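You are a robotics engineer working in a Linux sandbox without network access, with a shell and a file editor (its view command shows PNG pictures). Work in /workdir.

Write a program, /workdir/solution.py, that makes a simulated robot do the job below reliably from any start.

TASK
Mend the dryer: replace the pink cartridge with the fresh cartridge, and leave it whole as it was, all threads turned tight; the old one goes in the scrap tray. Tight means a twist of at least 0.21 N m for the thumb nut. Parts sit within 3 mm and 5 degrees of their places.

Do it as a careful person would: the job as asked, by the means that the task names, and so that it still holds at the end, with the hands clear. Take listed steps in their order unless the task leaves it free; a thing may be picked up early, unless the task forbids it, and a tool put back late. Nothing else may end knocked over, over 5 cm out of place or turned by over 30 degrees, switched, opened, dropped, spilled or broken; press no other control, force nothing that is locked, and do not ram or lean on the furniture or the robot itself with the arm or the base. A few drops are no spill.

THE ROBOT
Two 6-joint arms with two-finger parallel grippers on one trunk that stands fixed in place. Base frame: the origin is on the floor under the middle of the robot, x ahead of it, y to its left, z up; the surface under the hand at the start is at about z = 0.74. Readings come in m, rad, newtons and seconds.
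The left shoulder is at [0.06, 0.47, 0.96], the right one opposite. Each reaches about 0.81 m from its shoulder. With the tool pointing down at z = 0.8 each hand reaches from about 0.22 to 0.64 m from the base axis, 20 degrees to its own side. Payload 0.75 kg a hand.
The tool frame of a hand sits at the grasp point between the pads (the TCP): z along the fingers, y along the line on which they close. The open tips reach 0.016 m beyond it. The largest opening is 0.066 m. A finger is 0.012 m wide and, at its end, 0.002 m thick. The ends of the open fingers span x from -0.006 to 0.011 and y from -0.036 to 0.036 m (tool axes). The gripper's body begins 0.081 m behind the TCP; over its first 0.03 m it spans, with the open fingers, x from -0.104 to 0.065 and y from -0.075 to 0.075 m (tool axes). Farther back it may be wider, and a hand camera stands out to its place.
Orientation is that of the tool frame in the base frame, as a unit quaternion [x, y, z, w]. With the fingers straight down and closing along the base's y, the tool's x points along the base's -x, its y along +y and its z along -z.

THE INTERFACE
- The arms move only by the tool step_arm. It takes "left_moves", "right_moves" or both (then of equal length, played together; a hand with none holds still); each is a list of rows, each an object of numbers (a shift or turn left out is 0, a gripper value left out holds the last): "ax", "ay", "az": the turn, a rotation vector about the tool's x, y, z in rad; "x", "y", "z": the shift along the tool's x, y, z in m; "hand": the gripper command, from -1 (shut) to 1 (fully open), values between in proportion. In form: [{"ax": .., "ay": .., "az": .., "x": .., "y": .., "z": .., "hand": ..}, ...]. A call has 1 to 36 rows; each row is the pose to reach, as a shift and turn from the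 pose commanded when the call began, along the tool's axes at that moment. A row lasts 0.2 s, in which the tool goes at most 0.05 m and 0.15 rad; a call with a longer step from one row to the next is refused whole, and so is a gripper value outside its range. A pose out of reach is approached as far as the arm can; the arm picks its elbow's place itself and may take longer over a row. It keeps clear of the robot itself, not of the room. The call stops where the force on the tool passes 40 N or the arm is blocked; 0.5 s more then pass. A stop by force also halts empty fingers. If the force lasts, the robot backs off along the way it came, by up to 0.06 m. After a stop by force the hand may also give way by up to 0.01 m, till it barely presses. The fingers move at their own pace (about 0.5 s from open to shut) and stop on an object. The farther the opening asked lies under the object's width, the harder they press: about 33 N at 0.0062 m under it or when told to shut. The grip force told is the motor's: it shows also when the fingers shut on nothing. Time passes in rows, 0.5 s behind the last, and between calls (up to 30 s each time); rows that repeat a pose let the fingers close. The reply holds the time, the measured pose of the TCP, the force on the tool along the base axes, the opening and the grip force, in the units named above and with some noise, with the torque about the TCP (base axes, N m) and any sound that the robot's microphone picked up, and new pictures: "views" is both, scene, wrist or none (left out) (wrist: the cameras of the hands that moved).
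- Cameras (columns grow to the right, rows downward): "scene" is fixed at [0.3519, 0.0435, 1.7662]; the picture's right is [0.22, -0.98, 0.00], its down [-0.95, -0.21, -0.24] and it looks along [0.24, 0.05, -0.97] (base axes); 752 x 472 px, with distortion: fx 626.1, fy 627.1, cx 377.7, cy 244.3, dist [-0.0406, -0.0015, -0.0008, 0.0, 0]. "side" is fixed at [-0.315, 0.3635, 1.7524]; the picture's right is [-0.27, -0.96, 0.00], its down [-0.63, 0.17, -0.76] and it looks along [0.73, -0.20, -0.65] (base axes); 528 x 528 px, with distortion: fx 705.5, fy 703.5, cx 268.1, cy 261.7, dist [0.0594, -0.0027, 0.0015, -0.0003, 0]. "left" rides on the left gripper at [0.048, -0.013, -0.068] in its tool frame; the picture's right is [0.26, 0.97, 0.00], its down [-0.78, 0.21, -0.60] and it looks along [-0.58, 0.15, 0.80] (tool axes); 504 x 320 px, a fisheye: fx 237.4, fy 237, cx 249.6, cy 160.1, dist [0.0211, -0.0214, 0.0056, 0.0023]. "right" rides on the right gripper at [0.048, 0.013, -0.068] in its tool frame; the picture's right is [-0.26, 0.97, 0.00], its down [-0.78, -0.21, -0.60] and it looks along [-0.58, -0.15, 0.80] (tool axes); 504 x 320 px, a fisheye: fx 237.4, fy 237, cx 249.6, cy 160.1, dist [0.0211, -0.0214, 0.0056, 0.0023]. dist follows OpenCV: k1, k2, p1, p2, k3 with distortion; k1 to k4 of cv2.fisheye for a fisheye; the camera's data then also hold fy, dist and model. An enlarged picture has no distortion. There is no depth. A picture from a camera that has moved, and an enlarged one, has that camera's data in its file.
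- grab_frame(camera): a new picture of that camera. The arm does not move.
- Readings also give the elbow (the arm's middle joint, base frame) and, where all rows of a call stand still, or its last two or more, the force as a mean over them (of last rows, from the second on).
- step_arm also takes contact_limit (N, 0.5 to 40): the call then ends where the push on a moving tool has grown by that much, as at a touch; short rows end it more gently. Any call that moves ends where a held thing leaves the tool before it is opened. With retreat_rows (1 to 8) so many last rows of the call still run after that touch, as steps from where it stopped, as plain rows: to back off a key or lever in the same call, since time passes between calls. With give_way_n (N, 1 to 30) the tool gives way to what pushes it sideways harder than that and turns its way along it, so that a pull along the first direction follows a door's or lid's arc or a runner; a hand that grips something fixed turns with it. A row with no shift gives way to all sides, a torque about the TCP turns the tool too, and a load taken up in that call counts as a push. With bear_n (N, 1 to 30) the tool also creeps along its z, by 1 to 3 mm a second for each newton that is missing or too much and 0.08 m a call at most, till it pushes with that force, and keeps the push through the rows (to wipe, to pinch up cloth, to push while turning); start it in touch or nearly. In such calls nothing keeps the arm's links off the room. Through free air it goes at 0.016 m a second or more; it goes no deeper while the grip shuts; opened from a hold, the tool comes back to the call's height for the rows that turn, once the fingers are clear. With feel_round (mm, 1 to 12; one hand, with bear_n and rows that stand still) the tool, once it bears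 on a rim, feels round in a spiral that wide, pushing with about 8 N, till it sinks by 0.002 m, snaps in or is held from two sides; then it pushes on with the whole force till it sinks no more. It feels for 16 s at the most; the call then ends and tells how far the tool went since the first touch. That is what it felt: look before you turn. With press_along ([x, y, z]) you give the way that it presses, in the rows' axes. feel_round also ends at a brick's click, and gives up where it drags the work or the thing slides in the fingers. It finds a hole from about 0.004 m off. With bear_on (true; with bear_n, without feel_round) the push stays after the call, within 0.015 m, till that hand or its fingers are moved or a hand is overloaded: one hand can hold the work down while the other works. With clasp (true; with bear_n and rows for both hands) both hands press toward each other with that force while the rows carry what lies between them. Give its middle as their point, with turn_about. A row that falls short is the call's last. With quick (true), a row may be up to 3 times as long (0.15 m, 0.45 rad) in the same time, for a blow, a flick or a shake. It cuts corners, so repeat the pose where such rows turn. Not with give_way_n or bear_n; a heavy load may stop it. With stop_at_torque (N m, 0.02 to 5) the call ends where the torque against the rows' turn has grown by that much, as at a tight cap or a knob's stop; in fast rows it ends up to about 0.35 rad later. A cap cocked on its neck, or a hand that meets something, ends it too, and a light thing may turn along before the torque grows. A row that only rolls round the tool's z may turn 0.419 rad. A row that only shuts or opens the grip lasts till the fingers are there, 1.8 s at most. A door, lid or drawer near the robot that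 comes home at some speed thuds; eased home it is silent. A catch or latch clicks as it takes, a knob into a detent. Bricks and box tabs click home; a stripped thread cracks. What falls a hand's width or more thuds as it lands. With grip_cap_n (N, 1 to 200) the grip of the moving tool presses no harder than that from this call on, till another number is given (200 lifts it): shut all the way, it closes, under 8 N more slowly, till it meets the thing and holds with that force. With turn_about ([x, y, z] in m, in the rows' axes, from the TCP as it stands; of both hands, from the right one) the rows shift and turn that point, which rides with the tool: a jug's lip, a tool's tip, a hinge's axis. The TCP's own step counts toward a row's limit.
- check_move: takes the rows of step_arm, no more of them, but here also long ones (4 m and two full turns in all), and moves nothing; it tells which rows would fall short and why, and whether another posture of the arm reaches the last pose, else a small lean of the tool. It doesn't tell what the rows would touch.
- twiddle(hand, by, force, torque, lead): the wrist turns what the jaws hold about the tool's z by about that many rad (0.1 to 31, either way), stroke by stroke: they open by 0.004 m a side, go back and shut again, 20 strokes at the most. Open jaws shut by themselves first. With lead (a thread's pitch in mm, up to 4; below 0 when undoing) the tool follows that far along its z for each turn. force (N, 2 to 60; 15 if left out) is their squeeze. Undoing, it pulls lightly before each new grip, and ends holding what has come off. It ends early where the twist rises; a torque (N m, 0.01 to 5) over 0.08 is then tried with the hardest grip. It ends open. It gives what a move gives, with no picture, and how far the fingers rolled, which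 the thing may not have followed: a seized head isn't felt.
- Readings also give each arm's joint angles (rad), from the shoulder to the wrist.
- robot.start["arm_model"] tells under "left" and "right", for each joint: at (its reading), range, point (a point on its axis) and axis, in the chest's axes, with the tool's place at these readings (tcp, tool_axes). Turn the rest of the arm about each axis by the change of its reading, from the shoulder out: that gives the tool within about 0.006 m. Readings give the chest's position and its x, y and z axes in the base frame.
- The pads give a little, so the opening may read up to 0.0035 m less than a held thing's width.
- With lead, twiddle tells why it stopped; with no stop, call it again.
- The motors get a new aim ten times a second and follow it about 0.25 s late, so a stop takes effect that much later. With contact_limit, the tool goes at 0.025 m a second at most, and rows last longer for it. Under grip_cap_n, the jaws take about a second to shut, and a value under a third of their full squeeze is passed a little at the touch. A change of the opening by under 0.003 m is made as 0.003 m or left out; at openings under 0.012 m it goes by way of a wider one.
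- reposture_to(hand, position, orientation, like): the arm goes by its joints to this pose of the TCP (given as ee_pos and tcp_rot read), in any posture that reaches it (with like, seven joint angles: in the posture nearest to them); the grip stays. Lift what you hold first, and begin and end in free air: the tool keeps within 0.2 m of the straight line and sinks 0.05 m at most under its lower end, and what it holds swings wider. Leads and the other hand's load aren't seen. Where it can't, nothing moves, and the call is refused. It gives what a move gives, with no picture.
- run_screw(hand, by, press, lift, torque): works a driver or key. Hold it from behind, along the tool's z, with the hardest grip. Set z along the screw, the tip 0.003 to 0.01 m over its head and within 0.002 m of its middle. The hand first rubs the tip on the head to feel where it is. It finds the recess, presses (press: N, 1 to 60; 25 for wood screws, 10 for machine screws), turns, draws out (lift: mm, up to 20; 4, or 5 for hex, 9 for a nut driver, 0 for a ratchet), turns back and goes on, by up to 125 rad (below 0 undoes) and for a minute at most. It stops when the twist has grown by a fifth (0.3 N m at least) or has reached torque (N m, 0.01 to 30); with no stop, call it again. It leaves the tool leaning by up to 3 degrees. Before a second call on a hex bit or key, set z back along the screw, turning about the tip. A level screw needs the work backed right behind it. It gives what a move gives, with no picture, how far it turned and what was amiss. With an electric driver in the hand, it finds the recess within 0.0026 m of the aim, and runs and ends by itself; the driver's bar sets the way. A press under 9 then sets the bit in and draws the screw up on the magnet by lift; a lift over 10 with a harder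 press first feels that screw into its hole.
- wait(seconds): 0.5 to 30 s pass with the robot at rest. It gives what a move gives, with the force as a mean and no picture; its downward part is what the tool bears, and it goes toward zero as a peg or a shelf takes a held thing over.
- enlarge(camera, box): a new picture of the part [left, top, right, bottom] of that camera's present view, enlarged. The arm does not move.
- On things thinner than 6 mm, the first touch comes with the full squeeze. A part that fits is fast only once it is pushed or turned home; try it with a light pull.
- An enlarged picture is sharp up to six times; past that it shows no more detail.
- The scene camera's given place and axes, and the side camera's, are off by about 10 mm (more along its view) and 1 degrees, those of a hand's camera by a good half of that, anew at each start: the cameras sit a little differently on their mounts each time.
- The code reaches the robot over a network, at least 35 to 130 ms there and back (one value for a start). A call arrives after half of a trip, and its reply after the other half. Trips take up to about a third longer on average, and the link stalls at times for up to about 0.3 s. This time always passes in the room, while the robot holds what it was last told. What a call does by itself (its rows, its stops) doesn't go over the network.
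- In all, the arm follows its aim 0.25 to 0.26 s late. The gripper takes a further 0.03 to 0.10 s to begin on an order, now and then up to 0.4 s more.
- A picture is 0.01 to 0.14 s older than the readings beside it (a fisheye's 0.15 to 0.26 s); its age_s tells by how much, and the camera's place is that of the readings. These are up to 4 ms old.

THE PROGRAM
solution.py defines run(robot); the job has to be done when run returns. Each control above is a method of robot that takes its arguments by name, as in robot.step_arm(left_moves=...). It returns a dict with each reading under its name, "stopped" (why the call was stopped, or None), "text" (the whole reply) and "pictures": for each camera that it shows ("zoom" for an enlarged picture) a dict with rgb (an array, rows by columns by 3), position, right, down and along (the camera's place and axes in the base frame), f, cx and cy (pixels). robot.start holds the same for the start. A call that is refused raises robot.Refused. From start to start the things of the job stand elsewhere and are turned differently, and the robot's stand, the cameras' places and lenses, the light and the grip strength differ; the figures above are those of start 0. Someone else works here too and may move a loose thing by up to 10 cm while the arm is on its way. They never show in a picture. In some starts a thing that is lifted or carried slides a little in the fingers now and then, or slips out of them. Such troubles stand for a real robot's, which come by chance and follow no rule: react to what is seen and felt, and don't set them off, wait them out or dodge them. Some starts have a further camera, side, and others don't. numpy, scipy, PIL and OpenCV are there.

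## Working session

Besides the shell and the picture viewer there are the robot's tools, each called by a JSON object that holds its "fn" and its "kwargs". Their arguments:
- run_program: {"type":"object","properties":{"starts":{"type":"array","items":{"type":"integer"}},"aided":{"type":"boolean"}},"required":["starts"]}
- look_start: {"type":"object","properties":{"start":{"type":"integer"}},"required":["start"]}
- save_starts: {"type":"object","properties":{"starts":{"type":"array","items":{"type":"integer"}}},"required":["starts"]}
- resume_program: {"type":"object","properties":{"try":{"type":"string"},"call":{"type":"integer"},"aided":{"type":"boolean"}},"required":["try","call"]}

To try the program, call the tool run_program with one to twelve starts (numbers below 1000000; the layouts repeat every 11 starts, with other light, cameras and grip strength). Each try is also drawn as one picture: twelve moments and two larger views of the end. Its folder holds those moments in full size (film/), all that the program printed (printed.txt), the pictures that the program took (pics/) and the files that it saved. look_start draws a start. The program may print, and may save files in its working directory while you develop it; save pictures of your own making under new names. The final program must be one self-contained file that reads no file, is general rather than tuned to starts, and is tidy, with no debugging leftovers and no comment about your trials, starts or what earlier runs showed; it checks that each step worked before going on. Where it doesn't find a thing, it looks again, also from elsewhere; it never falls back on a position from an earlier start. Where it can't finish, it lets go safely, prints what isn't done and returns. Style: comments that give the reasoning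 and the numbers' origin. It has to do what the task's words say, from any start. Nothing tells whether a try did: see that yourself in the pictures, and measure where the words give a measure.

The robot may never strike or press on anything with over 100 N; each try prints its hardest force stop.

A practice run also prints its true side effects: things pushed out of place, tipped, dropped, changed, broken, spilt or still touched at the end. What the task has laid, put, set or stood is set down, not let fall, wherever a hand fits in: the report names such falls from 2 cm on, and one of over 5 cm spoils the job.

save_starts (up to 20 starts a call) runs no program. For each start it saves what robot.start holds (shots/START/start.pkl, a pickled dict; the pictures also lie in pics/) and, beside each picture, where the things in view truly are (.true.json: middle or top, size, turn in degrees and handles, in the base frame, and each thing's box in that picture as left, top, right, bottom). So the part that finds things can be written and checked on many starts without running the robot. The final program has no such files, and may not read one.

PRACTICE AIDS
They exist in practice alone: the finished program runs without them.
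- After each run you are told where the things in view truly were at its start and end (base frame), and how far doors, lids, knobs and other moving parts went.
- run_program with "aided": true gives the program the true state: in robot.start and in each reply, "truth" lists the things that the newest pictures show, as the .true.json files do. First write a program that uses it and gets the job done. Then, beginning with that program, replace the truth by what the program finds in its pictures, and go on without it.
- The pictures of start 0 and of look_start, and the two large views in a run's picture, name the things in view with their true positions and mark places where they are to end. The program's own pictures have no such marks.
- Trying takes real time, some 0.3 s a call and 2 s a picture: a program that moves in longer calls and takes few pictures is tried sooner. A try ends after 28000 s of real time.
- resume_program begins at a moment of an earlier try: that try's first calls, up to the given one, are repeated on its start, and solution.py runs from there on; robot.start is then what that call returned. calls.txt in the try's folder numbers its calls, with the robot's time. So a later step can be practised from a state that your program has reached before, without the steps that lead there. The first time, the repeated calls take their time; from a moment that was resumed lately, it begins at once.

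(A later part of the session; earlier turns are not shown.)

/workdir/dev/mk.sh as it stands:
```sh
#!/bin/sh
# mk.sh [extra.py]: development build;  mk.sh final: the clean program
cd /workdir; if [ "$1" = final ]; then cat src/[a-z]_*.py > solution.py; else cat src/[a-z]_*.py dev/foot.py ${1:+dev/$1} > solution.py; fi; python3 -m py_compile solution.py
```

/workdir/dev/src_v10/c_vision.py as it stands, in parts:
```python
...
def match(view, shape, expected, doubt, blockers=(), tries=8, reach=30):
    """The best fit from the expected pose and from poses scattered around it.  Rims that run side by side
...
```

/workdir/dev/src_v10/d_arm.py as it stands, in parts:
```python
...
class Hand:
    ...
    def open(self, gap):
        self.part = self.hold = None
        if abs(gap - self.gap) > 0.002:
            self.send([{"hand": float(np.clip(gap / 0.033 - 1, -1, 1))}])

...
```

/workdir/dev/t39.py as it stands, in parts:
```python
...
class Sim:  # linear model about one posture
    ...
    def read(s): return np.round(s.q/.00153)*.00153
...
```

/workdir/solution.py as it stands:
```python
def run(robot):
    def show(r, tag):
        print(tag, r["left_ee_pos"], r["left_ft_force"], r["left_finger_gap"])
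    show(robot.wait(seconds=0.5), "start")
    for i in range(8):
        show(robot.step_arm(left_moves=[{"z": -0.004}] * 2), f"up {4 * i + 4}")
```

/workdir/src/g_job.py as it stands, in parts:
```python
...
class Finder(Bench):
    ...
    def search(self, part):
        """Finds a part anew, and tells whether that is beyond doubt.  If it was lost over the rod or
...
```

```bash
cd /workdir && grep -n "ROD_TOP" src/[ab]_*.py | head -3; cat > dev/t104.py <<'EOF'
import glob,re,sys
out=[]
for r in sorted(sum([glob.glob('/workdir/runs/%s*'%a) for a in sys.argv[1:]],[])):
    try: L=open(r+'/out.txt').read().split('\n')
    except Exception: continue
    part=None; state=0
    for i,l in enumerate(L):
        m=re.match(r'\[\d+ t\d+\] bring (\w+) (\w+)',l)
        if m: part=m.groups()
        if part==('nut','rod'):
            if 'lower -> False' in l and state==0: state=1
            elif re.match(r'\[\d+ t\d+\] tighten',l): state=2
            elif re.match(r'\[\d+ t\d+\] mount',l): state=0
            elif state==1 and 'sight_both' in l:
                f=[float(x) for x in re.search(r'foot \[(.*?)\]',l).group(1).split()]
                nxt=next((x for x in L[i+1:] if re.search('line_up|sight_part|Trying|comes_away',x)),'')
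                out.append((f[2],(f[0]**2+f[1]**2)**.5,r[14:],re.sub(r'\s+',' ',nxt)[:70])); state=0
out.sort(); print(len(out)); print([o[0] for o in out if o[0]<143])
for o in out:
    if o[0]>=143: print('%.1f %.1f'%o[:2],*o[2:])
EOF
python3 dev/t104.py 03 04 | cut -c1-400
```

```text
src/b_shapes.py:93:ROD_TOP, TRAY_FLOOR = 0.146, 0.004
225
[142.1, 142.2, 142.2, 142.2, 142.3, 142.3, 142.3, 142.3, 142.3, 142.3, 142.3, 142.4, 142.4, 142.4, 142.4, 142.4, 142.4, 142.4, 142.4, 142.5, 142.5, 142.5, 142.5, 142.5, 142.6, 142.6, 142.6, 142.6, 142.6, 142.6, 142.6, 142.6, 142.6, 142.7, 142.7, 142.7, 142.7, 142.7, 142.7, 142.7, 142.8, 142.8, 142.8, 142.8, 142.8, 142.8, 142.8, 142.8, 142.8, 142.9, 142.9]
143.0 0.2 038_start36  [428] sight_part -> None nut [ 0.5 -0.5 142.3] tilt 0.1 err [ 0.2 -2.
143.0 0.6 038_start39  [463] sight_part -> None nut [ 0.2 -0.4 142.4] tilt 0.0 err [-0.9 0.5
143.0 1.2 032_start14  [428] sight_part -> None nut [ -1.1 -0. 141.4] tilt 0.2 err [-3.7 -0.
143.1 0.5 039_start45  [526] sight_part -> None nut [ 0.7 -0.6 141.5] tilt 0.0 err [-3.3 -4.
143.1 0.5 042_start2  [593] sight_part -> None nut [ 0.4 -0.6 141.8] tilt 0.0 err [ 1.5 -0.
143.1 0.8 034_start29  [466] sight_part -> None nut [ 0.4 -0.5 141.2] tilt 0.0 err [ 0. -3.2
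143.1 0.9 034_start28  [463] sight_part -> None nut [ 0.2 -0.1 141.5] tilt 0.0 err [ 1.5 0.9
143.1 1.1 034_start24  [811] sight_part -> None nut [ 0.1 -0.1 141.3] tilt 0.0 err [-0.4 1. 
143.2 0.5 038_start35  [525] sight_part -> None nut [ -0. -0.6 141.6] tilt 0.1 err [-0.4 -2.
143.2 1.0 034_start31  [449] sight_part -> None nut [ 0.2 0. 141.5] tilt 0.0 err [-1.7 0.3 -
143.2 1.1 034_start25  [427] sight_part -> None nut [ -0.6 0.1 142.7] tilt 0.1 err [-1.9 -1.
143.3 0.2 034_start27  [490] sight_part -> None nut [ 0.1 -0.1 141.6] tilt 0.0 err [-0.6 1.6
143.3 0.3 034_start21  [447] sight_part -> None nut [ 0.1 -0.2 141.7] tilt 0.0 err [-1.2 -2.
143.3 0.6 034_start22  [511] sight_part -> None nut [ 0.1 -0. 141.6] tilt 0.0 err [-1.5 0.6 
143.3 0.6 032_start22  [839] sight_part -> None nut [ 0.1 -0.1 141.5] tilt 0.0 err [-1.4 0.6
143.3 0.7 038_start41  [471] sight_part -> None nut [ 0. 0. 141.5] tilt 0.0 err [-1.5 0.3 0.
143.3 0.7 032_start17  [451] sight_part -> None nut [ 0.1 -0.1 141.6] tilt 0.0 err [-0.1 1. 
143.3 0.7 038_start32  [477] sight_part -> None nut [ 0.3 -0.1 141.1] tilt 0.0 err [-1.2 -1.
143.4 0.8 032_start18  [430] sight_part -> None nut [ -0.3 -0.2 142.6] tilt 0.0 err [ 0.5 -0
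143.5 0.3 038_start43  [500] sight_part -> None nut [ -0.1 -0.1 141.8] tilt 0.0 err [-0.6 -1
143.5 0.3 038_start37  [439] sight_part -> None nut [ 0. -0.1 141.4] tilt 0.0 err [ 1.1 -0.2
143.5 0.5 034_start19  [481] sight_part -> None nut [ -0.2 0. 141.6] tilt 0.0 err [-0.9 -0.6
143.5 0.5 038_start34  [498] sight_part -> None nut [ 0. -0. 141.6] tilt 0.0 err [-4.7 0.4 -
143.5 0.8 038_start40  [467] sight_part -> None nut [ 0. -0. 141.3] tilt 0.0 err [ 1.3 1.1 -
143.5 1.3 032_start15  [427] sight_part -> None nut [ -0.1 0. 141.5] tilt 0.0 err [-2.2 0. -
143.6 1.1 038_start38  [544] sight_part -> None nut [ 0.2 -0.1 141.5] tilt 0.0 err [-0.3 -0.
144.0 2.2 039_start30  [480] comes_away -> True foot [ -0.5 -0.2 147.2] tilt [-0.6 0.4] 
144.2 0.6 032_start33  [616] sight_part -> None nut [ -0.2 -0.1 142.7] tilt 0.0 err [-0.9 0.
144.9 3.1 038_start30  [2257] line_up -> [517. 269.8 914.9] foot [ 1. 1.9 151.4] tilt [0.2 0
145.0 1.4 038_start42  [448] line_up -> [486.3 303.1 911.3] foot [ 1. -1.7 153.7] tilt [ 0.8
145.0 1.5 041_start66  [520] comes_away -> True foot [ -0.2 -0.4 149.1] tilt [-0.7 -0. ] 
145.0 1.7 038_start30  [2237] line_up -> [517. 269.8 914.9] foot [ 0.4 -0.9 152. ] tilt [ 0.
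145.1 1.0 038_start30  [3483] line_up -> [515.5 270.8 913.6] foot [ 0.2 0.8 152.3] tilt [-0.
145.1 1.8 041_start75  [432] comes_away -> False foot [ 0.5 0.5 144.6] tilt [-1.4 1.4] 
145.1 3.0 038_start30  [3438] line_up -> [516.3 269.9 913.6] foot [ 1.9 1.4 152.1] tilt [-0.
145.4 1.9 041_start74  [496] comes_away -> False foot [ 0.5 -0.6 147.2] tilt [-0.8 -0. ] 
145.5 2.4 032_start20  [535] line_up -> [487.7 301.7 911. ] foot [ -0.7 1.6 151.6] tilt [-0.
145.7 1.9 044_start91  [440] comes_away -> True foot [ -0.5 -0.6 149.1] tilt [-2. 0.9] 
146.5 0.6 032_start33  [600] line_up -> [552.7 235.9 908.4] foot [ -0.4 -0.8 152. ] tilt [ 0
146.8 0.9 032_start33  [582] line_up -> [552.7 235.9 908.4] foot [ 0.3 0.7 152.7] tilt [ 0.3
147.4 5.0 038_start30 Trying again: the nut does not go onto the rod
147.8 3.2 038_start30  [2380] line_up -> [517.1 269.5 910.8] foot [ -0.7 -1.3 151.6] tilt [-
147.8 3.6 038_start30  [558] line_up -> [518.7 267.7 911.7] foot [ 1.1 -0.2 152. ] tilt [ 0.
147.8 3.7 038_start30  [980] line_up -> [518.4 267.8 912.4] foot [ 0.3 0.6 151.6] tilt [ 0. 
147.8 3.7 038_start30  [2941] line_up -> [519. 267.2 912.9] foot [ 1.3 1. 152.7] tilt [-0.2 
147.9 3.5 038_start30  [2062] line_up -> [517.8 268.4 911.2] foot [ 2. 0.4 152.5] tilt [-0.5
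147.9 3.8 038_start30  [686] line_up -> [517. 269.2 911.5] foot [ 1.3 0.9 152.9] tilt [-0.1 
147.9 3.8 038_start30  [3356] line_up -> [518. 268.5 910.7] foot [ 0.8 -0.6 152.6] tilt [ 0.
147.9 3.9 038_start30  [2181] line_up -> [517.2 269.4 910.4] foot [ 0.8 1.1 152.7] tilt [-0.
147.9 5.2 038_start30 Trying again: the nut does not go onto the rod
147.9 6.4 038_start30 Trying again: the nut does not go onto the rod
148.0 3.8 038_start30  [1259] line_up -> [518.3 267.7 910.8] foot [ 1.6 -1.5 152.5] tilt [ 0
148.0 3.8 038_start30  [2641] line_up -> [517.8 268.4 910.5] foot [ 1.5 0.6 152.3] tilt [ 0.
148.0 3.9 038_start30  [3119] line_up -> [518.2 268.2 911.6] foot [ 0.8 0.8 151.9] tilt [-0.
148.0 3.9 038_start30 Trying again: the nut does not go onto the rod
148.0 4.1 038_start30 Trying again: the left arm was stopped: stopped in row 2 (left hand): 
148.1 4.5 038_start30 Trying again: the nut does not go onto the rod
148.5 4.2 038_start30  [1202] line_up -> [519.1 266.9 911. ] foot [ 1.8 0.6 152.5] tilt [-0.
149.3 4.9 038_start30 Trying again: the nut does not go onto the rod
149.6 0.3 038_start30  [1730] line_up -> [519.2 266.8 912.1] foot [ 2.1 -2. 152.7] tilt [ 0.
149.6 1.1 038_start30  [1804] line_up -> [519.2 266.8 912.1] foot [ 2.1 0.3 152.5] tilt [ 0.
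149.7 1.8 038_start30  [1483] line_up -> [519.4 266.5 910.5] foot [ 0.6 -1.3 151.2] tilt [ 0
149.9 1.5 038_start30  [1986] line_up -> [518.9 267.1 911.4] foot [ 0.9 -2.7 152. ] tilt [ 0
149.9 3.5 038_start30  [1828] line_up -> [519.2 266.8 912.1] foot [ -0.7 1.1 151.8] tilt [-0
150.1 1.9 038_start30  [962] line_up -> [520.2 265.7 912.7] foot [ -1.2 -0.6 151.7] tilt [-0
150.2 1.0 038_start30  [715] line_up -> [517. 269.2 911.4] foot [ -1. -2.2 151.9] tilt [-0.3
150.2 1.7 038_start30  [2921] line_up -> [520. 265.8 913.1] foot [ 0.6 -1.1 151.6] tilt [-0.
150.2 3.6 038_start30  [2008] line_up -> [518.9 267.1 911.4] foot [ 1.5 1.8 152.1] tilt [ 0.
150.3 0.5 038_start30  [3396] line_up -> [517.3 269.4 913.6] foot [ -0.1 0.6 152.6] tilt [0.
150.3 1.0 038_start30  [2041] line_up -> [518.9 267.1 911.5] foot [ 0.6 -0.8 151.6] tilt [ 0
150.3 1.7 038_start30  [3339] line_up -> [519.2 266.9 910.8] foot [ -0.8 -0.6 151.1] tilt [0
150.3 3.9 038_start30  [1751] line_up -> [519.2 266.8 912.1] foot [ 2.4 1.6 152.2] tilt [-0.
150.4 0.9 038_start30  [1964] line_up -> [519. 267.1 911.5] foot [ 0.4 0.2 152.5] tilt [-0.4
150.4 0.9 038_start30  [2427] line_up -> [517.1 269.5 910.9] foot [ -0.6 -0.4 153.1] tilt [-
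150.4 1.0 038_start30  [2085] line_up -> [517.7 268.4 911.2] foot [ -1. -1.5 150.5] tilt [ 1
150.4 1.2 038_start30  [1435] line_up -> [519.4 266.4 910.6] foot [ 0.4 -0.1 150.8] tilt [ 0
150.4 1.4 038_start30  [1551] line_up -> [519.4 266.5 911.5] foot [ 1.9 0.3 151.8] tilt [ 0.
150.4 1.4 038_start30  [1674] line_up -> [519.2 266.8 911.9] foot [ 0.9 -0.8 152.3] tilt [-0
150.4 1.4 038_start30  [1575] line_up -> [519.4 266.5 911.4] foot [ -0.6 -1.7 151.6] tilt [0
150.4 1.5 038_start30  [1840] line_up -> [519.2 266.9 912.1] foot [ -1.4 -2.3 151. ] tilt [ 
150.4 1.5 038_start30  [1539] line_up -> [519.4 266.5 911.5] foot [ 0.9 -0.3 152.2] tilt [-0
150.4 1.7 038_start30  [2448] line_up -> [517. 269.4 910.9] foot [ -0.2 -0.7 150.7] tilt [ 0
150.4 2.2 038_start30  [1515] line_up -> [519.4 266.4 910.5] foot [ -1.4 0.5 152.6] tilt [ 0
150.4 2.7 038_start30 Trying again: the nut does not go onto the rod
150.4 3.0 038_start30 Trying again: the nut does not go onto the rod
150.5 0.1 038_start30  [593] line_up -> [518.4 268.3 911.7] foot [ 0.5 -0.1 152.9] tilt [-0.
150.5 0.5 038_start30  [2501] line_up -> [516.8 270. 914.6] foot [ -0.2 -0.5 153. ] tilt [-0
150.5 0.7 038_start30  [1306] line_up -> [518.5 267.7 911.6] foot [ 0.8 -0.8 152.5] tilt [-0
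150.5 0.7 038_start30  [1709] line_up -> [519.3 266.8 912.2] foot [ 0.3 -0.6 151.5] tilt [-0
150.5 0.9 038_start30  [2219] line_up -> [517.1 269.8 914.9] foot [ 0.6 0.7 152.3] tilt [0.9
150.5 1.0 038_start30  [1088] line_up -> [518.8 267.4 915.6] foot [ 2.2 -0.3 153.4] tilt [-0
150.5 1.0 038_start30  [665] line_up -> [518.2 268.3 911.7] foot [ 0.4 -0.9 153. ] tilt [-0.
150.5 1.1 038_start30  [1928] line_up -> [518.9 267.1 911.5] foot [ 1.3 0.4 150.9] tilt [-0.
150.5 1.1 038_start30  [2683] line_up -> [517.6 268.8 910.4] foot [ -0.8 0.1 151.2] tilt [-0
150.5 1.1 038_start30  [1471] line_up -> [519.4 266.4 910.6] foot [ -0. -0.3 152.1] tilt [ 0
150.5 1.1 038_start30  [3099] line_up -> [519.3 266.5 911. ] foot [ -0.9 -1.5 152. ] tilt [ 
150.5 1.2 038_start30  [1077] line_up -> [518.8 267.4 915.7] foot [ 1. -1. 152.3] tilt [ 0.4
150.5 1.2 038_start30  [2974] line_up -> [519. 267.2 912.9] foot [ 0.4 -0. 153.1] tilt [-0.1
150.5 1.3 038_start30  [541] line_up -> [519.6 266.6 911.6] foot [ 0.2 -0.4 151.9] tilt [ 0.
150.5 1.3 038_start30  [2161] line_up -> [518.9 267.1 910.9] foot [ -0.3 -0.7 151.2] tilt [ 
150.5 1.3 038_start30  [2874] line_up -> [519.3 266.2 911.2] foot [ 1.9 -0.1 151.6] tilt [-0
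150.5 1.4 038_start30  [3171] line_up -> [518.7 267.5 914.4] foot [ 1.1 -1.7 152.3] tilt [ 0
150.5 1.5 038_start30  [2622] line_up -> [519. 266.8 910.6] foot [ -0.8 -0.6 151.7] tilt [ 0
150.5 1.6 038_start30  [819] line_up -> [519.5 266.3 910.7] foot [ 1.9 0.4 151.7] tilt [-0.3
150.5 1.6 038_start30  [3255] line_up -> [518.7 267.4 914.4] foot [ -1. -2.6 151.7] tilt [ 0
150.5 1.9 038_start30  [1026] line_up -> [518.4 267.8 912.4] foot [ 0.9 -1.7 152. ] tilt [ 0
150.5 2.0 038_start30  [3152] line_up -> [518.8 267.5 914.5] foot [ 0.3 -0.6 152.5] tilt [-0
150.5 2.3 038_start30  [1112] line_up -> [518.7 267.4 915.6] foot [ -1.7 -2. 151.6] tilt [ 0
150.5 2.7 038_start30  [1217] line_up -> [519.1 266.9 911. ] foot [ 0.3 1.2 152.8] tilt [-0.
150.5 3.3 038_start30  [700] line_up -> [517. 269.2 911.4] foot [ -0.9 1.1 152.4] tilt [ 0.7
150.5 6.1 038_start30  [1503] line_up -> [519.4 266.5 910.5] foot [ 0.6 1.2 152. ] tilt [ 1.
150.6 1.1 038_start30  [1349] line_up -> [518.4 267.7 911.5] foot [ -0.6 -1.7 151.9] tilt [ 
150.6 1.1 038_start30  [3214] line_up -> [518.7 267.5 914.4] foot [ -0.1 -0.8 150.7] tilt [ 
150.6 1.1 038_start30  [1241] line_up -> [519.1 266.9 910.9] foot [ -0.4 -1. 151.3] tilt [ 0
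150.6 1.2 038_start30  [2739] line_up -> [517.6 268.9 910.4] foot [ 0.5 0.6 152.2] tilt [-0.
150.6 1.3 038_start30  [1788] line_up -> [519.2 266.8 912.1] foot [ -0.7 -0.3 151.4] tilt [-
150.6 1.3 038_start30  [853] line_up -> [519.6 266.3 910.9] foot [ 1.1 -0.2 152.4] tilt [ 0.
150.6 1.3 038_start30  [803] line_up -> [519.5 266.3 910.7] foot [ 0.5 -1.1 151.7] tilt [ 0.
150.6 1.5 038_start30  [2862] line_up -> [519.3 266.2 911.2] foot [ 0.3 -0.4 152. ] tilt [ 0
150.6 1.5 038_start30  [1191] line_up -> [519.6 266.3 910.9] foot [ -0.1 -0.4 151.6] tilt [0
150.6 1.6 038_start30  [3015] line_up -> [518.9 267.2 912.9] foot [ -0.9 -2.4 152.4] tilt [ 
150.6 1.6 038_start30  [869] line_up -> [519.6 266.3 910.9] foot [ 0.4 -1.6 151. ] tilt [-0.
150.6 1.8 038_start30  [1323] line_up -> [518.4 267.7 911.5] foot [ 1.4 -1.2 151.8] tilt [ 0
150.6 1.8 038_start30  [1010] line_up -> [518.5 267.8 912.4] foot [ 0. -1. 152.4] tilt [-0.2
150.6 1.8 038_start30  [2753] line_up -> [517.4 268.8 910.4] foot [ 2.1 0.5 151.2] tilt [-0.
150.6 1.8 038_start30  [1662] line_up -> [519.2 266.9 911.9] foot [ 0.3 -0.4 150.7] tilt [ 0
150.6 1.9 038_start30  [3229] line_up -> [518.7 267.5 914.4] foot [ 1.3 -0.5 151.2] tilt [ 0
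150.6 1.9 038_start30  [2780] line_up -> [517.4 268.8 910.4] foot [ -2. -2.1 151.3] tilt [-0
150.6 1.9 038_start30  [1446] line_up -> [519.4 266.4 910.6] foot [ -0.1 0. 150.7] tilt [ 0.
150.6 2.0 038_start30  [2953] line_up -> [518.9 267.2 912.9] foot [ -2.3 0.3 151.2] tilt [ 0
150.6 2.1 038_start30  [2394] line_up -> [517. 269.4 910.8] foot [ 1.7 -0.8 150.9] tilt [ 0.
150.6 2.1 038_start30  [2719] line_up -> [517.4 268.8 910.4] foot [ -1.8 -0.1 150.9] tilt [ 
150.6 2.3 038_start30  [831] line_up -> [519.5 266.3 910.7] foot [ 0.2 0.3 151.9] tilt [ 0.5
150.6 2.4 038_start30 Trying again: the nut does not go onto the rod
150.6 2.4 038_start30  [3131] line_up -> [518.1 268.1 911.6] foot [ -0.3 0.9 152. ] tilt [ 0
150.6 2.5 038_start30  [645] line_up -> [518.1 268.2 911.6] foot [ -2.1 0.1 151.2] tilt [0.2
150.6 2.6 038_start30  [1944] line_up -> [518.9 267. 911.5] foot [ 0. 1.6 151.5] tilt [ 0.8 
150.6 2.8 038_start30  [2022] line_up -> [518.9 267.1 911.4] foot [ -2.4 -0.1 151.6] tilt [-
150.6 2.9 038_start30  [2195] line_up -> [517.1 269.4 910.4] foot [ -0.5 1.4 152. ] tilt [ 1
150.6 3.4 038_start30 Trying again: the nut does not go onto the rod
150.7 1.0 038_start30  [2909] line_up -> [519.9 265.8 913.1] foot [ 0.2 -0.8 151.4] tilt [-0
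150.7 1.1 038_start30  [1422] line_up -> [519.4 266.4 910.6] foot [ -0.3 -0.1 152.1] tilt [ 
150.7 1.3 038_start30  [613] line_up -> [518.2 268.2 911.7] foot [ 1.5 -1.2 152.7] tilt [-0.
150.7 1.3 038_start30  [2518] line_up -> [516.7 269.9 914.6] foot [ 2.3 -0.5 152.8] tilt [-0
150.7 1.4 038_start30  [2986] line_up -> [519. 267.2 912.9] foot [ 2.7 -0.8 151.6] tilt [-0.
150.7 1.5 038_start30  [2541] line_up -> [516.6 269.9 914.5] foot [ -2.2 -2. 151.3] tilt [-0
150.7 1.7 038_start30  [1916] line_up -> [519. 267.1 911.5] foot [ -0.7 -0.6 151.9] tilt [ 0
150.7 1.9 038_start30  [1052] line_up -> [518.4 267.8 912.4] foot [ -0.8 -0.6 151.1] tilt [ 
150.7 2.1 038_start30  [2889] line_up -> [519.3 266.3 911.2] foot [ -0.1 0.9 151.1] tilt [ 0
150.7 2.2 038_start30  [1285] line_up -> [518.1 268. 910.7] foot [ -2. 0.2 150.7] tilt [ 0.3
150.7 2.2 038_start30  [2409] line_up -> [517. 269.4 910.8] foot [ -0.2 1.2 151.1] tilt [0.4
150.7 2.3 038_start30  [2652] line_up -> [517.5 268.8 910.4] foot [ 0.1 1. 152.9] tilt [-0.4
150.7 2.3 038_start30  [1686] line_up -> [519.2 266.8 911.9] foot [ -1.2 0.9 150.8] tilt [-0
150.7 2.4 038_start30  [3196] line_up -> [518.7 267.4 914.4] foot [ -2.1 0.1 150.9] tilt [ 0
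150.7 2.5 038_start30  [2459] line_up -> [517. 269.4 910.8] foot [ 0.8 2. 152.4] tilt [0.1 0
150.7 2.8 038_start30  [2073] line_up -> [517.7 268.4 911.2] foot [ -1.7 1.4 151.2] tilt [ 0
150.7 3.2 038_start30  [1563] line_up -> [519.4 266.5 911.4] foot [ -0.7 1.2 152.3] tilt [-0
150.7 3.3 038_start30  [3241] line_up -> [518.7 267.5 914.4] foot [ -1.5 2.4 150.9] tilt [-0
150.7 3.4 038_start30  [624] line_up -> [518.2 268.3 911.7] foot [ 1.3 1.6 150.6] tilt [-0.1
150.7 3.4 038_start30  [1100] line_up -> [518.8 267.4 915.6] foot [ -1.2 1.4 151.1] tilt [-0
150.7 3.4 038_start30  [1762] line_up -> [519.2 266.8 912.1] foot [ -1.3 -0.5 151.8] tilt [ 
150.7 3.4 038_start30  [2473] line_up -> [517. 269.4 910.8] foot [ -2.2 0.1 151.2] tilt [-0.
150.7 3.5 038_start30  [1337] line_up -> [518.4 267.6 911.5] foot [ -0.8 2. 151.2] tilt [-0.
150.8 2.1 038_start30  [572] line_up -> [518.3 268.2 911.6] foot [ -0.5 1.9 151.9] tilt [-0.
150.8 2.5 038_start30  [991] line_up -> [518.4 267.8 912.4] foot [ -0.6 0.3 151.7] tilt [0.6
150.8 3.3 038_start30  [1041] line_up -> [518.4 267.8 912.4] foot [ 0.5 2.4 151.9] tilt [-0.
150.8 3.3 038_start30  [3185] line_up -> [518.7 267.5 914.4] foot [ 1.1 2.1 150.9] tilt [-0.
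150.9 2.4 038_start30  [3370] line_up -> [517.6 268.9 910.5] foot [ -0.9 0.3 151.7] tilt [-0
150.9 2.7 038_start30  [2998] line_up -> [518.9 267.2 912.9] foot [ -1.1 2.3 150.9] tilt [-0
150.9 2.9 038_start30  [1272] line_up -> [518.1 268.1 910.7] foot [ 0.2 1.3 151.3] tilt [-0.
150.9 3.5 038_start30  [2529] line_up -> [516.6 269.9 914.5] foot [ -0.2 1.7 152. ] tilt [ 0
150.9 3.6 038_start30  [2766] line_up -> [517.4 268.8 910.4] foot [ -0.7 2.3 152.2] tilt [ 0
150.9 3.9 038_start30  [2708] line_up -> [517.4 268.7 910.4] foot [ 0.7 1.6 151.3] tilt [-0.
151.0 2.6 038_start30  [2696] line_up -> [517.4 268.8 910.4] foot [ 0.5 -1.1 150.9] tilt [ 0
```

```bash
cd /workdir && sh dev/mk.sh && tail -c 300 solution.py
```

```text
      j.scene = j.survey.view.pose = moved(j.scene, st['offset'] * (1, 1, 0)); j.survey = Survey(j.survey.view)
        if j.dryer[0, 1] < 0: j.dryer = j.dryer @ standing(np.zeros(3), np.pi)
    for h, d in zip((j.left, j.right), st['hands']): h.__dict__.update(d); h.take_readings(now)
    return j
```

{"fn": "run_program", "kwargs": {"starts": [77,78,79,80,95,96,97,98,99,100,101,102]}}

```text
start 77: the program ran to its end; ended at 923 s after 611 calls; force stops 0; side effects: none; picture: runs/049_start77/film.png
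truly, at the start (base frame, m): fresh cartridge middle [0.66, 0.149, 0.777], turned 43.0 degrees; clear jacket middle [0.556, 0.228, 0.809], turned -45.0 degrees; dryer lid middle [0.556, 0.228, 0.862], turned -45.0 degrees; thumb nut middle [0.556, 0.228, 0.884], turned -45.0 degrees; pink cartridge middle [0.556, 0.228, 0.808], turned -45.0 degrees; gel tray top [0.602, -0.074, 0.744], turned -33.0 degrees; scrap tray middle [0.602, -0.074, 0.757], turned -33.0 degrees
truly, at the end (base frame, m): fresh cartridge middle [0.556, 0.228, 0.808], turned 44.0 degrees; clear jacket middle [0.556, 0.228, 0.809], turned -46.0 degrees; dryer lid middle [0.557, 0.228, 0.862], turned -48.0 degrees; thumb nut middle [0.556, 0.228, 0.884], turned -131.0 degrees; pink cartridge middle [0.607, -0.076, 0.781], turned -79.0 degrees; gel tray top [0.602, -0.074, 0.744], turned -33.0 degrees; safety goggles middle [0.45, 0.73, 0.777], turned -30.0 degrees
cpu 170

start 78: the program ran to its end; ended at 989 s after 709 calls; force stops 1, the hardest at 40 N; side effects: none; picture: runs/049_start78/film.png
truly, at the start (base frame, m): fresh cartridge middle [0.631, 0.107, 0.777], turned 78.0 degrees; clear jacket middle [0.556, 0.228, 0.809], turned -45.0 degrees; dryer lid middle [0.556, 0.228, 0.862], turned -45.0 degrees; thumb nut middle [0.556, 0.228, 0.884], turned -45.0 degrees; pink cartridge middle [0.556, 0.228, 0.808], turned -45.0 degrees; gel tray top [0.458, 0.056, 0.744], turned -7.0 degrees; scrap tray middle [0.458, 0.056, 0.757], turned -7.0 degrees
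truly, at the end (base frame, m): fresh cartridge middle [0.557, 0.228, 0.808], turned 122.0 degrees; clear jacket middle [0.557, 0.228, 0.809], turned -17.0 degrees; dryer lid middle [0.557, 0.228, 0.862], turned -22.0 degrees; thumb nut middle [0.556, 0.228, 0.884], turned -136.0 degrees; pink cartridge middle [0.468, 0.054, 0.781], turned -80.0 degrees; gel tray top [0.458, 0.056, 0.744], turned -7.0 degrees; safety goggles middle [0.45, 0.73, 0.777], turned -30.0 degrees
Trying again: the left arm was stopped: stopped in row 2 (left hand): the force on the tool passed its limit at 40 N (the readings are from after the stop); the commanded pose is now the measured one
cpu 167

start 79: the program ran to its end; ended at 926 s after 605 calls; force stops 0; side effects: none; picture: runs/049_start79/film.png
truly, at the start (base frame, m): fresh cartridge middle [0.654, 0.139, 0.777], turned -158.0 degrees; clear jacket middle [0.556, 0.228, 0.809], turned -45.0 degrees; dryer lid middle [0.556, 0.228, 0.862], turned -45.0 degrees; thumb nut middle [0.556, 0.228, 0.884], turned -45.0 degrees; pink cartridge middle [0.556, 0.228, 0.808], turned -45.0 degrees; gel tray top [0.596, -0.128, 0.744], turned -65.0 degrees; scrap tray middle [0.596, -0.128, 0.757], turned -65.0 degrees
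truly, at the end (base frame, m): fresh cartridge middle [0.556, 0.228, 0.808], turned -52.0 degrees; clear jacket middle [0.557, 0.228, 0.809], turned -46.0 degrees; dryer lid middle [0.557, 0.229, 0.862], turned -49.0 degrees; thumb nut middle [0.556, 0.228, 0.884], turned -141.0 degrees; pink cartridge middle [0.6, -0.122, 0.781], turned -56.0 degrees; gel tray top [0.596, -0.128, 0.744], turned -65.0 degrees; safety goggles middle [0.45, 0.73, 0.777], turned -30.0 degrees
Trying again: the pink cartridge is not where it was
cpu 184

start 80: the program ran to its end; ended at 768 s after 524 calls; force stops 0; side effects: none; picture: runs/049_start80/film.png
truly, at the start (base frame, m): fresh cartridge middle [0.384, 0.252, 0.777], turned -173.0 degrees; clear jacket middle [0.45, 0.334, 0.809], turned -45.0 degrees; dryer lid middle [0.45, 0.334, 0.862], turned -45.0 degrees; thumb nut middle [0.45, 0.334, 0.884], turned -45.0 degrees; pink cartridge middle [0.45, 0.334, 0.808], turned -45.0 degrees; gel tray top [0.346, 0.027, 0.744], turned -31.0 degrees; leaflet middle [0.581, 0.511, 0.873], turned -30.0 degrees
truly, at the end (base frame, m): fresh cartridge middle [0.451, 0.335, 0.808], turned -163.0 degrees; clear jacket middle [0.451, 0.334, 0.809], turned -29.0 degrees; dryer lid middle [0.451, 0.334, 0.862], turned -41.0 degrees; thumb nut middle [0.45, 0.334, 0.884], turned -129.0 degrees; pink cartridge middle [0.35, 0.026, 0.781], turned -113.0 degrees; gel tray top [0.346, 0.027, 0.744], turned -31.0 degrees; safety goggles middle [0.344, 0.836, 0.777], turned -30.0 degrees; leaflet middle [0.581, 0.511, 0.873], turned -30.0 degrees
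Trying again: the fresh cartridge is not where it was
cpu 113

start 95: the program ran to its end; ended at 801 s after 540 calls; force stops 0; side effects: none; picture: runs/049_start95/film.png
truly, at the start (base frame, m): fresh cartridge middle [0.597, 0.191, 0.777], turned -87.0 degrees; clear jacket middle [0.556, 0.299, 0.809], turned -45.0 degrees; dryer lid middle [0.556, 0.299, 0.862], turned -45.0 degrees; thumb nut middle [0.556, 0.299, 0.884], turned -45.0 degrees; pink cartridge middle [0.556, 0.299, 0.808], turned -45.0 degrees; gel tray top [0.467, -0.019, 0.744], turned -71.0 degrees; scrap tray middle [0.467, -0.019, 0.757], turned -71.0 degrees; leaflet middle [0.692, 0.495, 0.873], turned -56.0 degrees
truly, at the end (base frame, m): fresh cartridge middle [0.557, 0.299, 0.808], turned -64.0 degrees; clear jacket middle [0.556, 0.299, 0.809], turned -48.0 degrees; dryer lid middle [0.557, 0.299, 0.862], turned -119.0 degrees; thumb nut middle [0.556, 0.299, 0.884], turned -138.0 degrees; pink cartridge middle [0.457, -0.008, 0.781], turned -75.0 degrees; gel tray top [0.467, -0.019, 0.744], turned -71.0 degrees; safety goggles middle [0.45, 0.801, 0.777], turned -30.0 degrees
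Trying again: the nut is not where it was
cpu 114

start 96: the program ran to its end; ended at 796 s after 573 calls; force stops 0; side effects: none; picture: runs/049_start96/film.png
truly, at the start (base frame, m): fresh cartridge middle [0.6, 0.137, 0.777], turned 135.0 degrees; clear jacket middle [0.521, 0.264, 0.809], turned -45.0 degrees; dryer lid middle [0.521, 0.264, 0.862], turned -45.0 degrees; thumb nut middle [0.521, 0.264, 0.884], turned -45.0 degrees; pink cartridge middle [0.521, 0.264, 0.808], turned -45.0 degrees; gel tray top [0.404, 0.055, 0.744], turned -47.0 degrees; scrap tray middle [0.404, 0.055, 0.757], turned -47.0 degrees; leaflet middle [0.66, 0.371, 0.873], turned -44.0 degrees; safety goggles middle [0.415, 0.766, 0.777], turned -30.0 degrees
truly, at the end (base frame, m): fresh cartridge middle [0.521, 0.264, 0.808], turned 114.0 degrees; clear jacket middle [0.522, 0.263, 0.809], turned -47.0 degrees; dryer lid middle [0.522, 0.264, 0.862], turned -45.0 degrees; thumb nut middle [0.521, 0.264, 0.884], turned -159.0 degrees; pink cartridge middle [0.401, 0.05, 0.781], turned -117.0 degrees; gel tray top [0.405, 0.055, 0.744], turned -47.0 degrees; safety goggles middle [0.415, 0.766, 0.777], turned -30.0 degrees
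cpu 119

start 97: the program ran to its end; ended at 769 s after 550 calls; force stops 0; side effects: none; picture: runs/049_start97/film.png
truly, at the start (base frame, m): fresh cartridge middle [0.525, 0.191, 0.777], turned 134.0 degrees; clear jacket middle [0.486, 0.299, 0.809], turned -45.0 degrees; dryer lid middle [0.486, 0.299, 0.862], turned -45.0 degrees; thumb nut middle [0.486, 0.299, 0.884], turned -45.0 degrees; pink cartridge middle [0.486, 0.299, 0.808], turned -45.0 degrees; gel tray top [0.437, -0.027, 0.744], turned -74.0 degrees; scrap tray middle [0.437, -0.027, 0.757], turned -74.0 degrees; leaflet middle [0.673, 0.457, 0.873], turned -41.0 degrees
truly, at the end (base frame, m): fresh cartridge middle [0.486, 0.3, 0.808], turned 141.0 degrees; clear jacket middle [0.486, 0.299, 0.809], turned -55.0 degrees; dryer lid middle [0.486, 0.299, 0.862], turned -43.0 degrees; thumb nut middle [0.486, 0.299, 0.884], turned -135.0 degrees; pink cartridge middle [0.425, -0.01, 0.781], turned -76.0 degrees; gel tray top [0.437, -0.027, 0.744], turned -74.0 degrees; safety goggles middle [0.38, 0.801, 0.777], turned -30.0 degrees
cpu 100

start 98: the program ran to its end; ended at 810 s after 563 calls; force stops 0; side effects: none; picture: runs/049_start98/film.png
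truly, at the start (base frame, m): fresh cartridge middle [0.641, 0.179, 0.777], turned 68.0 degrees; clear jacket middle [0.521, 0.264, 0.809], turned -45.0 degrees; dryer lid middle [0.521, 0.264, 0.862], turned -45.0 degrees; thumb nut middle [0.521, 0.264, 0.884], turned -45.0 degrees; pink cartridge middle [0.521, 0.264, 0.808], turned -45.0 degrees; gel tray top [0.381, 0.04, 0.744], turned -20.0 degrees
truly, at the end (base frame, m): fresh cartridge middle [0.521, 0.264, 0.808], turned 121.0 degrees; clear jacket middle [0.522, 0.263, 0.809], turned -50.0 degrees; dryer lid middle [0.522, 0.263, 0.862], turned -47.0 degrees; thumb nut middle [0.521, 0.264, 0.884], turned -139.0 degrees; pink cartridge middle [0.385, 0.041, 0.781], turned -94.0 degrees; gel tray top [0.381, 0.04, 0.744], turned -20.0 degrees; safety goggles middle [0.415, 0.766, 0.777], turned -30.0 degrees; leaflet middle [0.653, 0.459, 0.873], turned -56.0 degrees
cpu 110

start 99: the program ran to its end; ended at 919 s after 619 calls; force stops 0; side effects: none; picture: runs/049_start99/film.png
truly, at the start (base frame, m): fresh cartridge middle [0.66, 0.149, 0.777], turned 43.0 degrees; clear jacket middle [0.556, 0.228, 0.809], turned -45.0 degrees; dryer lid middle [0.556, 0.228, 0.862], turned -45.0 degrees; thumb nut middle [0.556, 0.228, 0.884], turned -45.0 degrees; pink cartridge middle [0.556, 0.228, 0.808], turned -45.0 degrees; gel tray top [0.602, -0.074, 0.744], turned -33.0 degrees; scrap tray middle [0.602, -0.074, 0.757], turned -33.0 degrees
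truly, at the end (base frame, m): fresh cartridge middle [0.556, 0.228, 0.808], turned 30.0 degrees; clear jacket middle [0.557, 0.228, 0.809], turned -46.0 degrees; dryer lid middle [0.557, 0.228, 0.862], turned -47.0 degrees; thumb nut middle [0.556, 0.228, 0.884], turned -133.0 degrees; pink cartridge middle [0.601, -0.079, 0.781], turned -100.0 degrees; gel tray top [0.602, -0.074, 0.744], turned -33.0 degrees; safety goggles middle [0.45, 0.73, 0.777], turned -30.0 degrees
cpu 163

start 100: the program ran to its end; ended at 823 s after 575 calls; force stops 0; side effects: none; picture: runs/049_start100/film.png
truly, at the start (base frame, m): fresh cartridge middle [0.631, 0.107, 0.777], turned 78.0 degrees; clear jacket middle [0.556, 0.228, 0.809], turned -45.0 degrees; dryer lid middle [0.556, 0.228, 0.862], turned -45.0 degrees; thumb nut middle [0.556, 0.228, 0.884], turned -45.0 degrees; pink cartridge middle [0.556, 0.228, 0.808], turned -45.0 degrees; gel tray top [0.458, 0.056, 0.744], turned -7.0 degrees; scrap tray middle [0.458, 0.056, 0.757], turned -7.0 degrees
truly, at the end (base frame, m): fresh cartridge middle [0.556, 0.229, 0.808], turned 79.0 degrees; clear jacket middle [0.556, 0.228, 0.809], turned -47.0 degrees; dryer lid middle [0.557, 0.229, 0.862], turned -49.0 degrees; thumb nut middle [0.556, 0.228, 0.884], turned -136.0 degrees; pink cartridge middle [0.463, 0.055, 0.781], turned -81.0 degrees; gel tray top [0.458, 0.056, 0.744], turned -7.0 degrees; safety goggles middle [0.45, 0.73, 0.777], turned -30.0 degrees
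cpu 126

start 101: the program ran to its end; ended at 1015 s after 631 calls; force stops 0; side effects: none; picture: runs/049_start101/film.png
truly, at the start (base frame, m): fresh cartridge middle [0.654, 0.139, 0.777], turned -158.0 degrees; clear jacket middle [0.556, 0.228, 0.809], turned -45.0 degrees; dryer lid middle [0.556, 0.228, 0.862], turned -45.0 degrees; thumb nut middle [0.556, 0.228, 0.884], turned -45.0 degrees; pink cartridge middle [0.556, 0.228, 0.808], turned -45.0 degrees; gel tray top [0.596, -0.128, 0.744], turned -65.0 degrees; scrap tray middle [0.596, -0.128, 0.757], turned -65.0 degrees
truly, at the end (base frame, m): fresh cartridge middle [0.556, 0.228, 0.808], turned 171.0 degrees; clear jacket middle [0.557, 0.228, 0.809], turned -45.0 degrees; dryer lid middle [0.556, 0.229, 0.862], turned -50.0 degrees; thumb nut middle [0.556, 0.228, 0.884], turned -136.0 degrees; pink cartridge middle [0.604, -0.13, 0.781], turned -59.0 degrees; gel tray top [0.596, -0.128, 0.744], turned -65.0 degrees; safety goggles middle [0.45, 0.73, 0.777], turned -30.0 degrees
cpu 185

start 102: the program ran to its end; ended at 836 s after 559 calls; force stops 0; side effects: none; picture: runs/049_start102/film.png
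truly, at the start (base frame, m): fresh cartridge middle [0.384, 0.252, 0.777], turned -173.0 degrees; clear jacket middle [0.45, 0.334, 0.809], turned -45.0 degrees; dryer lid middle [0.45, 0.334, 0.862], turned -45.0 degrees; thumb nut middle [0.45, 0.334, 0.884], turned -45.0 degrees; pink cartridge middle [0.45, 0.334, 0.808], turned -45.0 degrees; gel tray top [0.346, 0.027, 0.744], turned -31.0 degrees; leaflet middle [0.581, 0.511, 0.873], turned -30.0 degrees
truly, at the end (base frame, m): fresh cartridge middle [0.451, 0.334, 0.808], turned -97.0 degrees; clear jacket middle [0.451, 0.334, 0.809], turned 2.0 degrees; dryer lid middle [0.451, 0.335, 0.862], turned -117.0 degrees; thumb nut middle [0.45, 0.334, 0.884], turned -152.0 degrees; pink cartridge middle [0.355, 0.027, 0.781], turned -116.0 degrees; gel tray top [0.346, 0.027, 0.744], turned -31.0 degrees; safety goggles middle [0.344, 0.836, 0.777], turned -30.0 degrees; leaflet middle [0.583, 0.514, 0.873], turned -30.0 degrees
Trying again: the lid slipped out
cpu 148
```

```bash
cd /workdir/runs && for r in 049*; do echo $r $(grep -h 'tighten ->' $r/out.txt | cut -c1-60) $(grep -c SOUND $r/out.txt); done; grep -n -B22 -A14 "STOP stopped" 049_start78/out.txt | grep -v " fit " | cut -c1-210 | head -70
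```

```text
049_start100 [571] tighten -> True 0.385 (10s) 0
049_start101 [627] tighten -> True 0.33 (9s) 0
049_start102 [555] tighten -> True 0.355 (9s) 0
049_start77 [607] tighten -> True 0.335 (10s) 0
049_start78 [705] tighten -> True 0.4 (10s) 0
049_start79 [601] tighten -> True 0.365 (10s) 0
049_start80 [520] tighten -> True 0.35 (10s) 0
049_start95 [536] tighten -> True 0.375 (11s) 0
049_start96 [569] tighten -> True 0.4 (10s) 0
049_start97 [546] tighten -> True 0.33499999999999996 (10s) 0
049_start98 [559] tighten -> True 0.375 (10s) 0
049_start99 [615] tighten -> True 0.36 (11s) 0
132-    [290] sight_both -> [556.9 229.8 893.4] foot [  2.1  -0.8 153.4] tilt [-1.1  0.1] 
134-    [293] sight_hold -> True pinch [ 3.8  0.1 14.2] tilt [-10.6   0.3] gap 37.4 
136-    [293] sight_dryer -> True err [-1.03 -1.28 -4.45  8.09 -0.93  0.24] 
137-    [293] sight_both -> [555.6 229.5 893.9] foot [  0.8  -1.1 153.9] tilt [ 0.2 -0.3] 
139-    [297] sight_hold -> True pinch [ 3.8  0.1 14.2] tilt [-10.6   0.3] gap 37.4 
141-    [297] sight_dryer -> True err [-0.05 -2.01 -4.05  8.2  -0.65  0.23] 
142-    [297] sight_both -> [555.3 229.9 891.8] foot [  0.5  -0.6 151.8] tilt [ 0.7 -0.5] 
144-    [299] sight_hold -> True pinch [ 3.8  0.1 14.2] tilt [-10.6   0.3] gap 37.4 
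146-    [299] sight_dryer -> True err [ 0.63 -2.29 -3.98  8.29 -0.49  0.24] 
147-    [299] sight_both -> [555.5 230.  891.8] foot [  0.7  -0.6 151.8] tilt [ 0.9 -0.6] 
148-    [299] line_up -> [555.8 230.  960.6] foot [  0.7  -0.6 151.8] tilt [ 0.9 -0.6] (5s)
149-    [309] lower -> True foot [  0.7  -0.6 133.9] tilt [ 0.5 -0.5] dz -0.1 4.4 2.0 1.7 1.3 1.6 0.9 1.5 2.1 2.5 lat 0.9 1.7 0.5 1.2 1.2 1.4 1.1 2.1 1.4 0.7 
150-    [325] lower -> True foot [ 3.9  0.4 45.9] tilt [-0.9  0.2] dz 0.2 0.2 lat 3.8 3.8 
151-    [329] lower -> False foot [ 4.3  0.6 45.2] tilt [-1.7  0.5] dz 0.2 0.2 0.2 0.1 lat 3.9 3.9 4.0 4.2 
153-    [331] sight_hold -> True pinch [ 3.7  0.2 14.3] tilt [-12.8  -0.4] gap 37.4 
154:   [332] STOP stopped in row 2 (left hand): the force on the tool passed its limit at 40 N (the readings are from after the stop); the commanded pose is now the measured one
155-Trying again: the left arm was stopped: stopped in row 2 (left hand): the force on the tool passed its limit at 40 N (the readings are from after the stop); the commanded pose is now the measured one
156-[332 t448] get_clear L fresh
158-    [335] sight_hold -> True pinch [ 3.6  0.1 14.3] tilt [-13.5  -0.8] gap 37.4 
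160-    [338] sight_hold -> True pinch [ 3.5  0.1 14.3] tilt [-13.5  -0.8] gap 37.4 
161-[338 t455] set_down L table[360. -80. 740.]
163-    [341] sight_hold -> True pinch [ 3.4  0.2 14.4] tilt [-13.4  -0.8] gap 37.4 
164-    [344] lower -> True foot [-195.9 -307.5   12.1] tilt [ 0.5 -0.7] dz 4.7 lat 4.4 
165-    [352] lower -> False foot [-193.1 -311.2    0.9] tilt [-0.2  0.2] dz 2.5 1.7 3.1 2.6 1.3 0.0 -0.0 -0.0 lat 3.3 0.6 1.9 0.8 0.9 1.6 1.7 1.7 
167-    [357] sight_part -> None fresh [-193.9 -310.2    0.4] tilt 0.0 err [ 2.8  4.  -9.   5.7 -4.6  0.4] 
168-[357 t485] get_clear R fresh
--
344-    [645] sight_part -> None nut [ -1.3   0.3 139.8] tilt 0.0 err [-1.7  1.5 -4.5  6.6 -2.1 -0.1] 
346-    [659] sight_dryer -> True err [-1.65  1.67 -4.47  6.58 -2.03 -0.13] 
348-    [659] sight_part -> None nut [ -1.    0.2 139. ] tilt 0.0 err [-1.5  1.6 -4.4  6.6 -2.  -0.1] 
350-    [668] sight_dryer -> True err [-1.81  1.58 -4.52  6.6  -2.06 -0.21] 
352-    [668] sight_part -> None nut [ -1.    0.2 137.9] tilt 0.0 err [-1.6  1.6 -4.5  6.6 -2.1 -0.2] 
354-    [677] sight_dryer -> True err [-2.01  1.49 -4.28  6.58 -2.07 -0.2 ] 
356-    [677] sight_part -> None nut [ -1.1   0.2 136.7] tilt 0.0 err [-1.8  1.4 -4.2  6.6 -2.1 -0.2] 
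358-    [684] sight_dryer -> True err [-1.93  1.62 -4.24  6.59 -2.06 -0.2 ] 
360-    [684] sight_part -> None nut [ -0.9   0.1 136.2] tilt 0.0 err [-1.8  1.6 -4.2  6.6 -2.1 -0.2] 
362-    [691] sight_dryer -> True err [-1.73  1.34 -3.97  6.53 -2.13 -0.23] 
364-    [691] sight_part -> None nut [ -1.    0.2 135.1] tilt 0.0 err [-1.6  1.3 -3.9  6.5 -2.1 -0.2] 
365:   [693] STOP stopped in row 4 (left hand): the torque grew by the amount asked; the commanded pose is now the measured one
367-    [698] sight_dryer -> True err [-1.73  1.66 -3.74  6.51 -2.14 -0.16] 
369-    [698] sight_part -> None nut [ -1.1   0.3 134.7] tilt 0.0 err [-1.5  1.6 -3.7  6.5 -2.1 -0.2] 
370-    [705] tighten -> True 0.4 (10s)
371-    [705] secure -> True  (12s)
372-[705 t977] bring pink tray
373-[705 t977] search pink
374-      [709] spot pink cartridge 0.57 [471.  56. 779.] tilt 1
375-    [709] search -> True tray [471.  56. 778.] tilt 0  (7s)
376-cpu 167
```

```bash
cd /workdir/runs && grep -v " fit " 049_start102/out.txt | grep -n -B8 -A30 "slipped out" | cut -c1-170; grep -h "comes_away" 049*/out.txt | awk '{print $4}' | sort | uniq -c
```

```text
25-[109 t161] pick lid left lean 0
26-    [113] sight_dryer -> True err [ 0.6  -0.95 -0.8   0.4   0.96  2.38] 
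27-    [113] sight_part -> None lid [ -0.1   0.  108.2] tilt 0.0 err [ 0.6 -1.  -0.8  0.4  1.   2.4] 
28-    [121] sight_dryer -> True err [ 0.35 -1.   -0.35  0.39  0.97  2.41] 
29-    [121] sight_part -> None lid [ -0.3   0.  108.3] tilt 0.0 err [ 0.4 -1.  -0.4  0.4  1.   2.4] 
30-    [125] sight_hold -> True pinch [ 1.8 -0.2 12.8] tilt [0.3 0.2] gap 25.4 
31-[125 t183] set_down L table[360. 440. 740.]
32-   [126] STOP stopped in row 4 (left hand): the held thing left the tool; the commanded pose is now the measured one
33:Trying again: the lid slipped out
34-[126 t186] get_clear L lid
35-[128 t189] get_clear R lid
36-[128 t189] search lid
37-      [131] spot lid 0.49 [502. 420. 756.] tilt 24
38-      [132] spot lid 0.20 [655. 383. 779.] tilt 89
39-      [133] spot lid 0.19 [438. 547. 772.] tilt 134
40-      [134] spot lid 0.24 [398. 487. 786.] tilt 138
41-      [135] spot lid 0.24 [471. 670. 762.] tilt 135
42-      [136] spot lid 0.22 [663. 418. 775.] tilt 134
43-    [136] search -> True fallen [500. 417. 762.] tilt 24 LEANING (39s)
44-    [136] plan -> Leg(4.07 left lean -20 table[360. 440. 740.])  (4s)
45-[136 t192] pick lid left lean -20
46-    [141] sight_part -> None lid [45.8 81.4  9.6] tilt 24.3 err [ 0.1 -0.9 -0.1  0.4  1.3  2.6] 
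47-    [146] sight_part -> None lid [45.7 81.5  9.5] tilt 24.3 err [ 0.7 -2.4  0.6  1.4  1.8  2.2] 
48-    [152] sight_hold -> True pinch [ 3.6 -0.2 11.9] tilt [20.6 -1.2] gap 26.9 
49-    [155] sight_hold -> True pinch [ 3.6 -0.2 11.9] tilt [20.5 -1.5] gap 26.9 
50-[155 t262] set_down L table[360. 440. 740.]
51-    [161] sight_hold -> True pinch [ 3.5 -0.2 12. ] tilt [19.8 -0.8] gap 26.9 
52-    [165] lower -> True foot [-90.1 106.   14.2] tilt [0.3 0.4] dz 2.7 lat 1.4 
53-    [171] lower -> False foot [-88.1 107.1  -0.2] tilt [-1.   0.7] dz 3.2 3.9 4.1 2.5 0.7 0.1 lat 1.5 0.9 0.7 1.0 0.9 2.4 
54-    [176] sight_part -> None lid [-88.2 107.   -0. ] tilt 0.0 err [ 0.7 -0.5 -0.2 -0.4  0.9  2.4] 
55-[176 t296] bring jacket table
56-    [176] plan -> Leg(2.31 left lean 0 table[540. 160. 740.])  
57-[176 t296] pick jacket left lean 0
58-    [181] sight_dryer -> True err [ 0.42 -0.98 -0.47  0.39  0.93  2.45] 
59-    [181] sight_part -> None jacket [-0.5 -0.2 23.8] tilt 0.0 err [ 0.5 -0.9 -0.5  0.4  0.9  2.5] 
60-    [185] sight_dryer -> True err [-0.13 -1.12 -0.32  0.39  0.59  2.35] 
61-    [185] sight_part -> None jacket [-0.9 -0.  24.3] tilt 0.0 err [ 0.1 -1.1 -0.3  0.4  0.6  2.4] 
62-    [191] sight_hold -> True pinch [ 3.4  0.1 12.7] tilt [ 1.5 -1.1] gap 54.0 
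63-[191 t328] set_down L table[540. 160. 740.]
     93 False
     13 True
```

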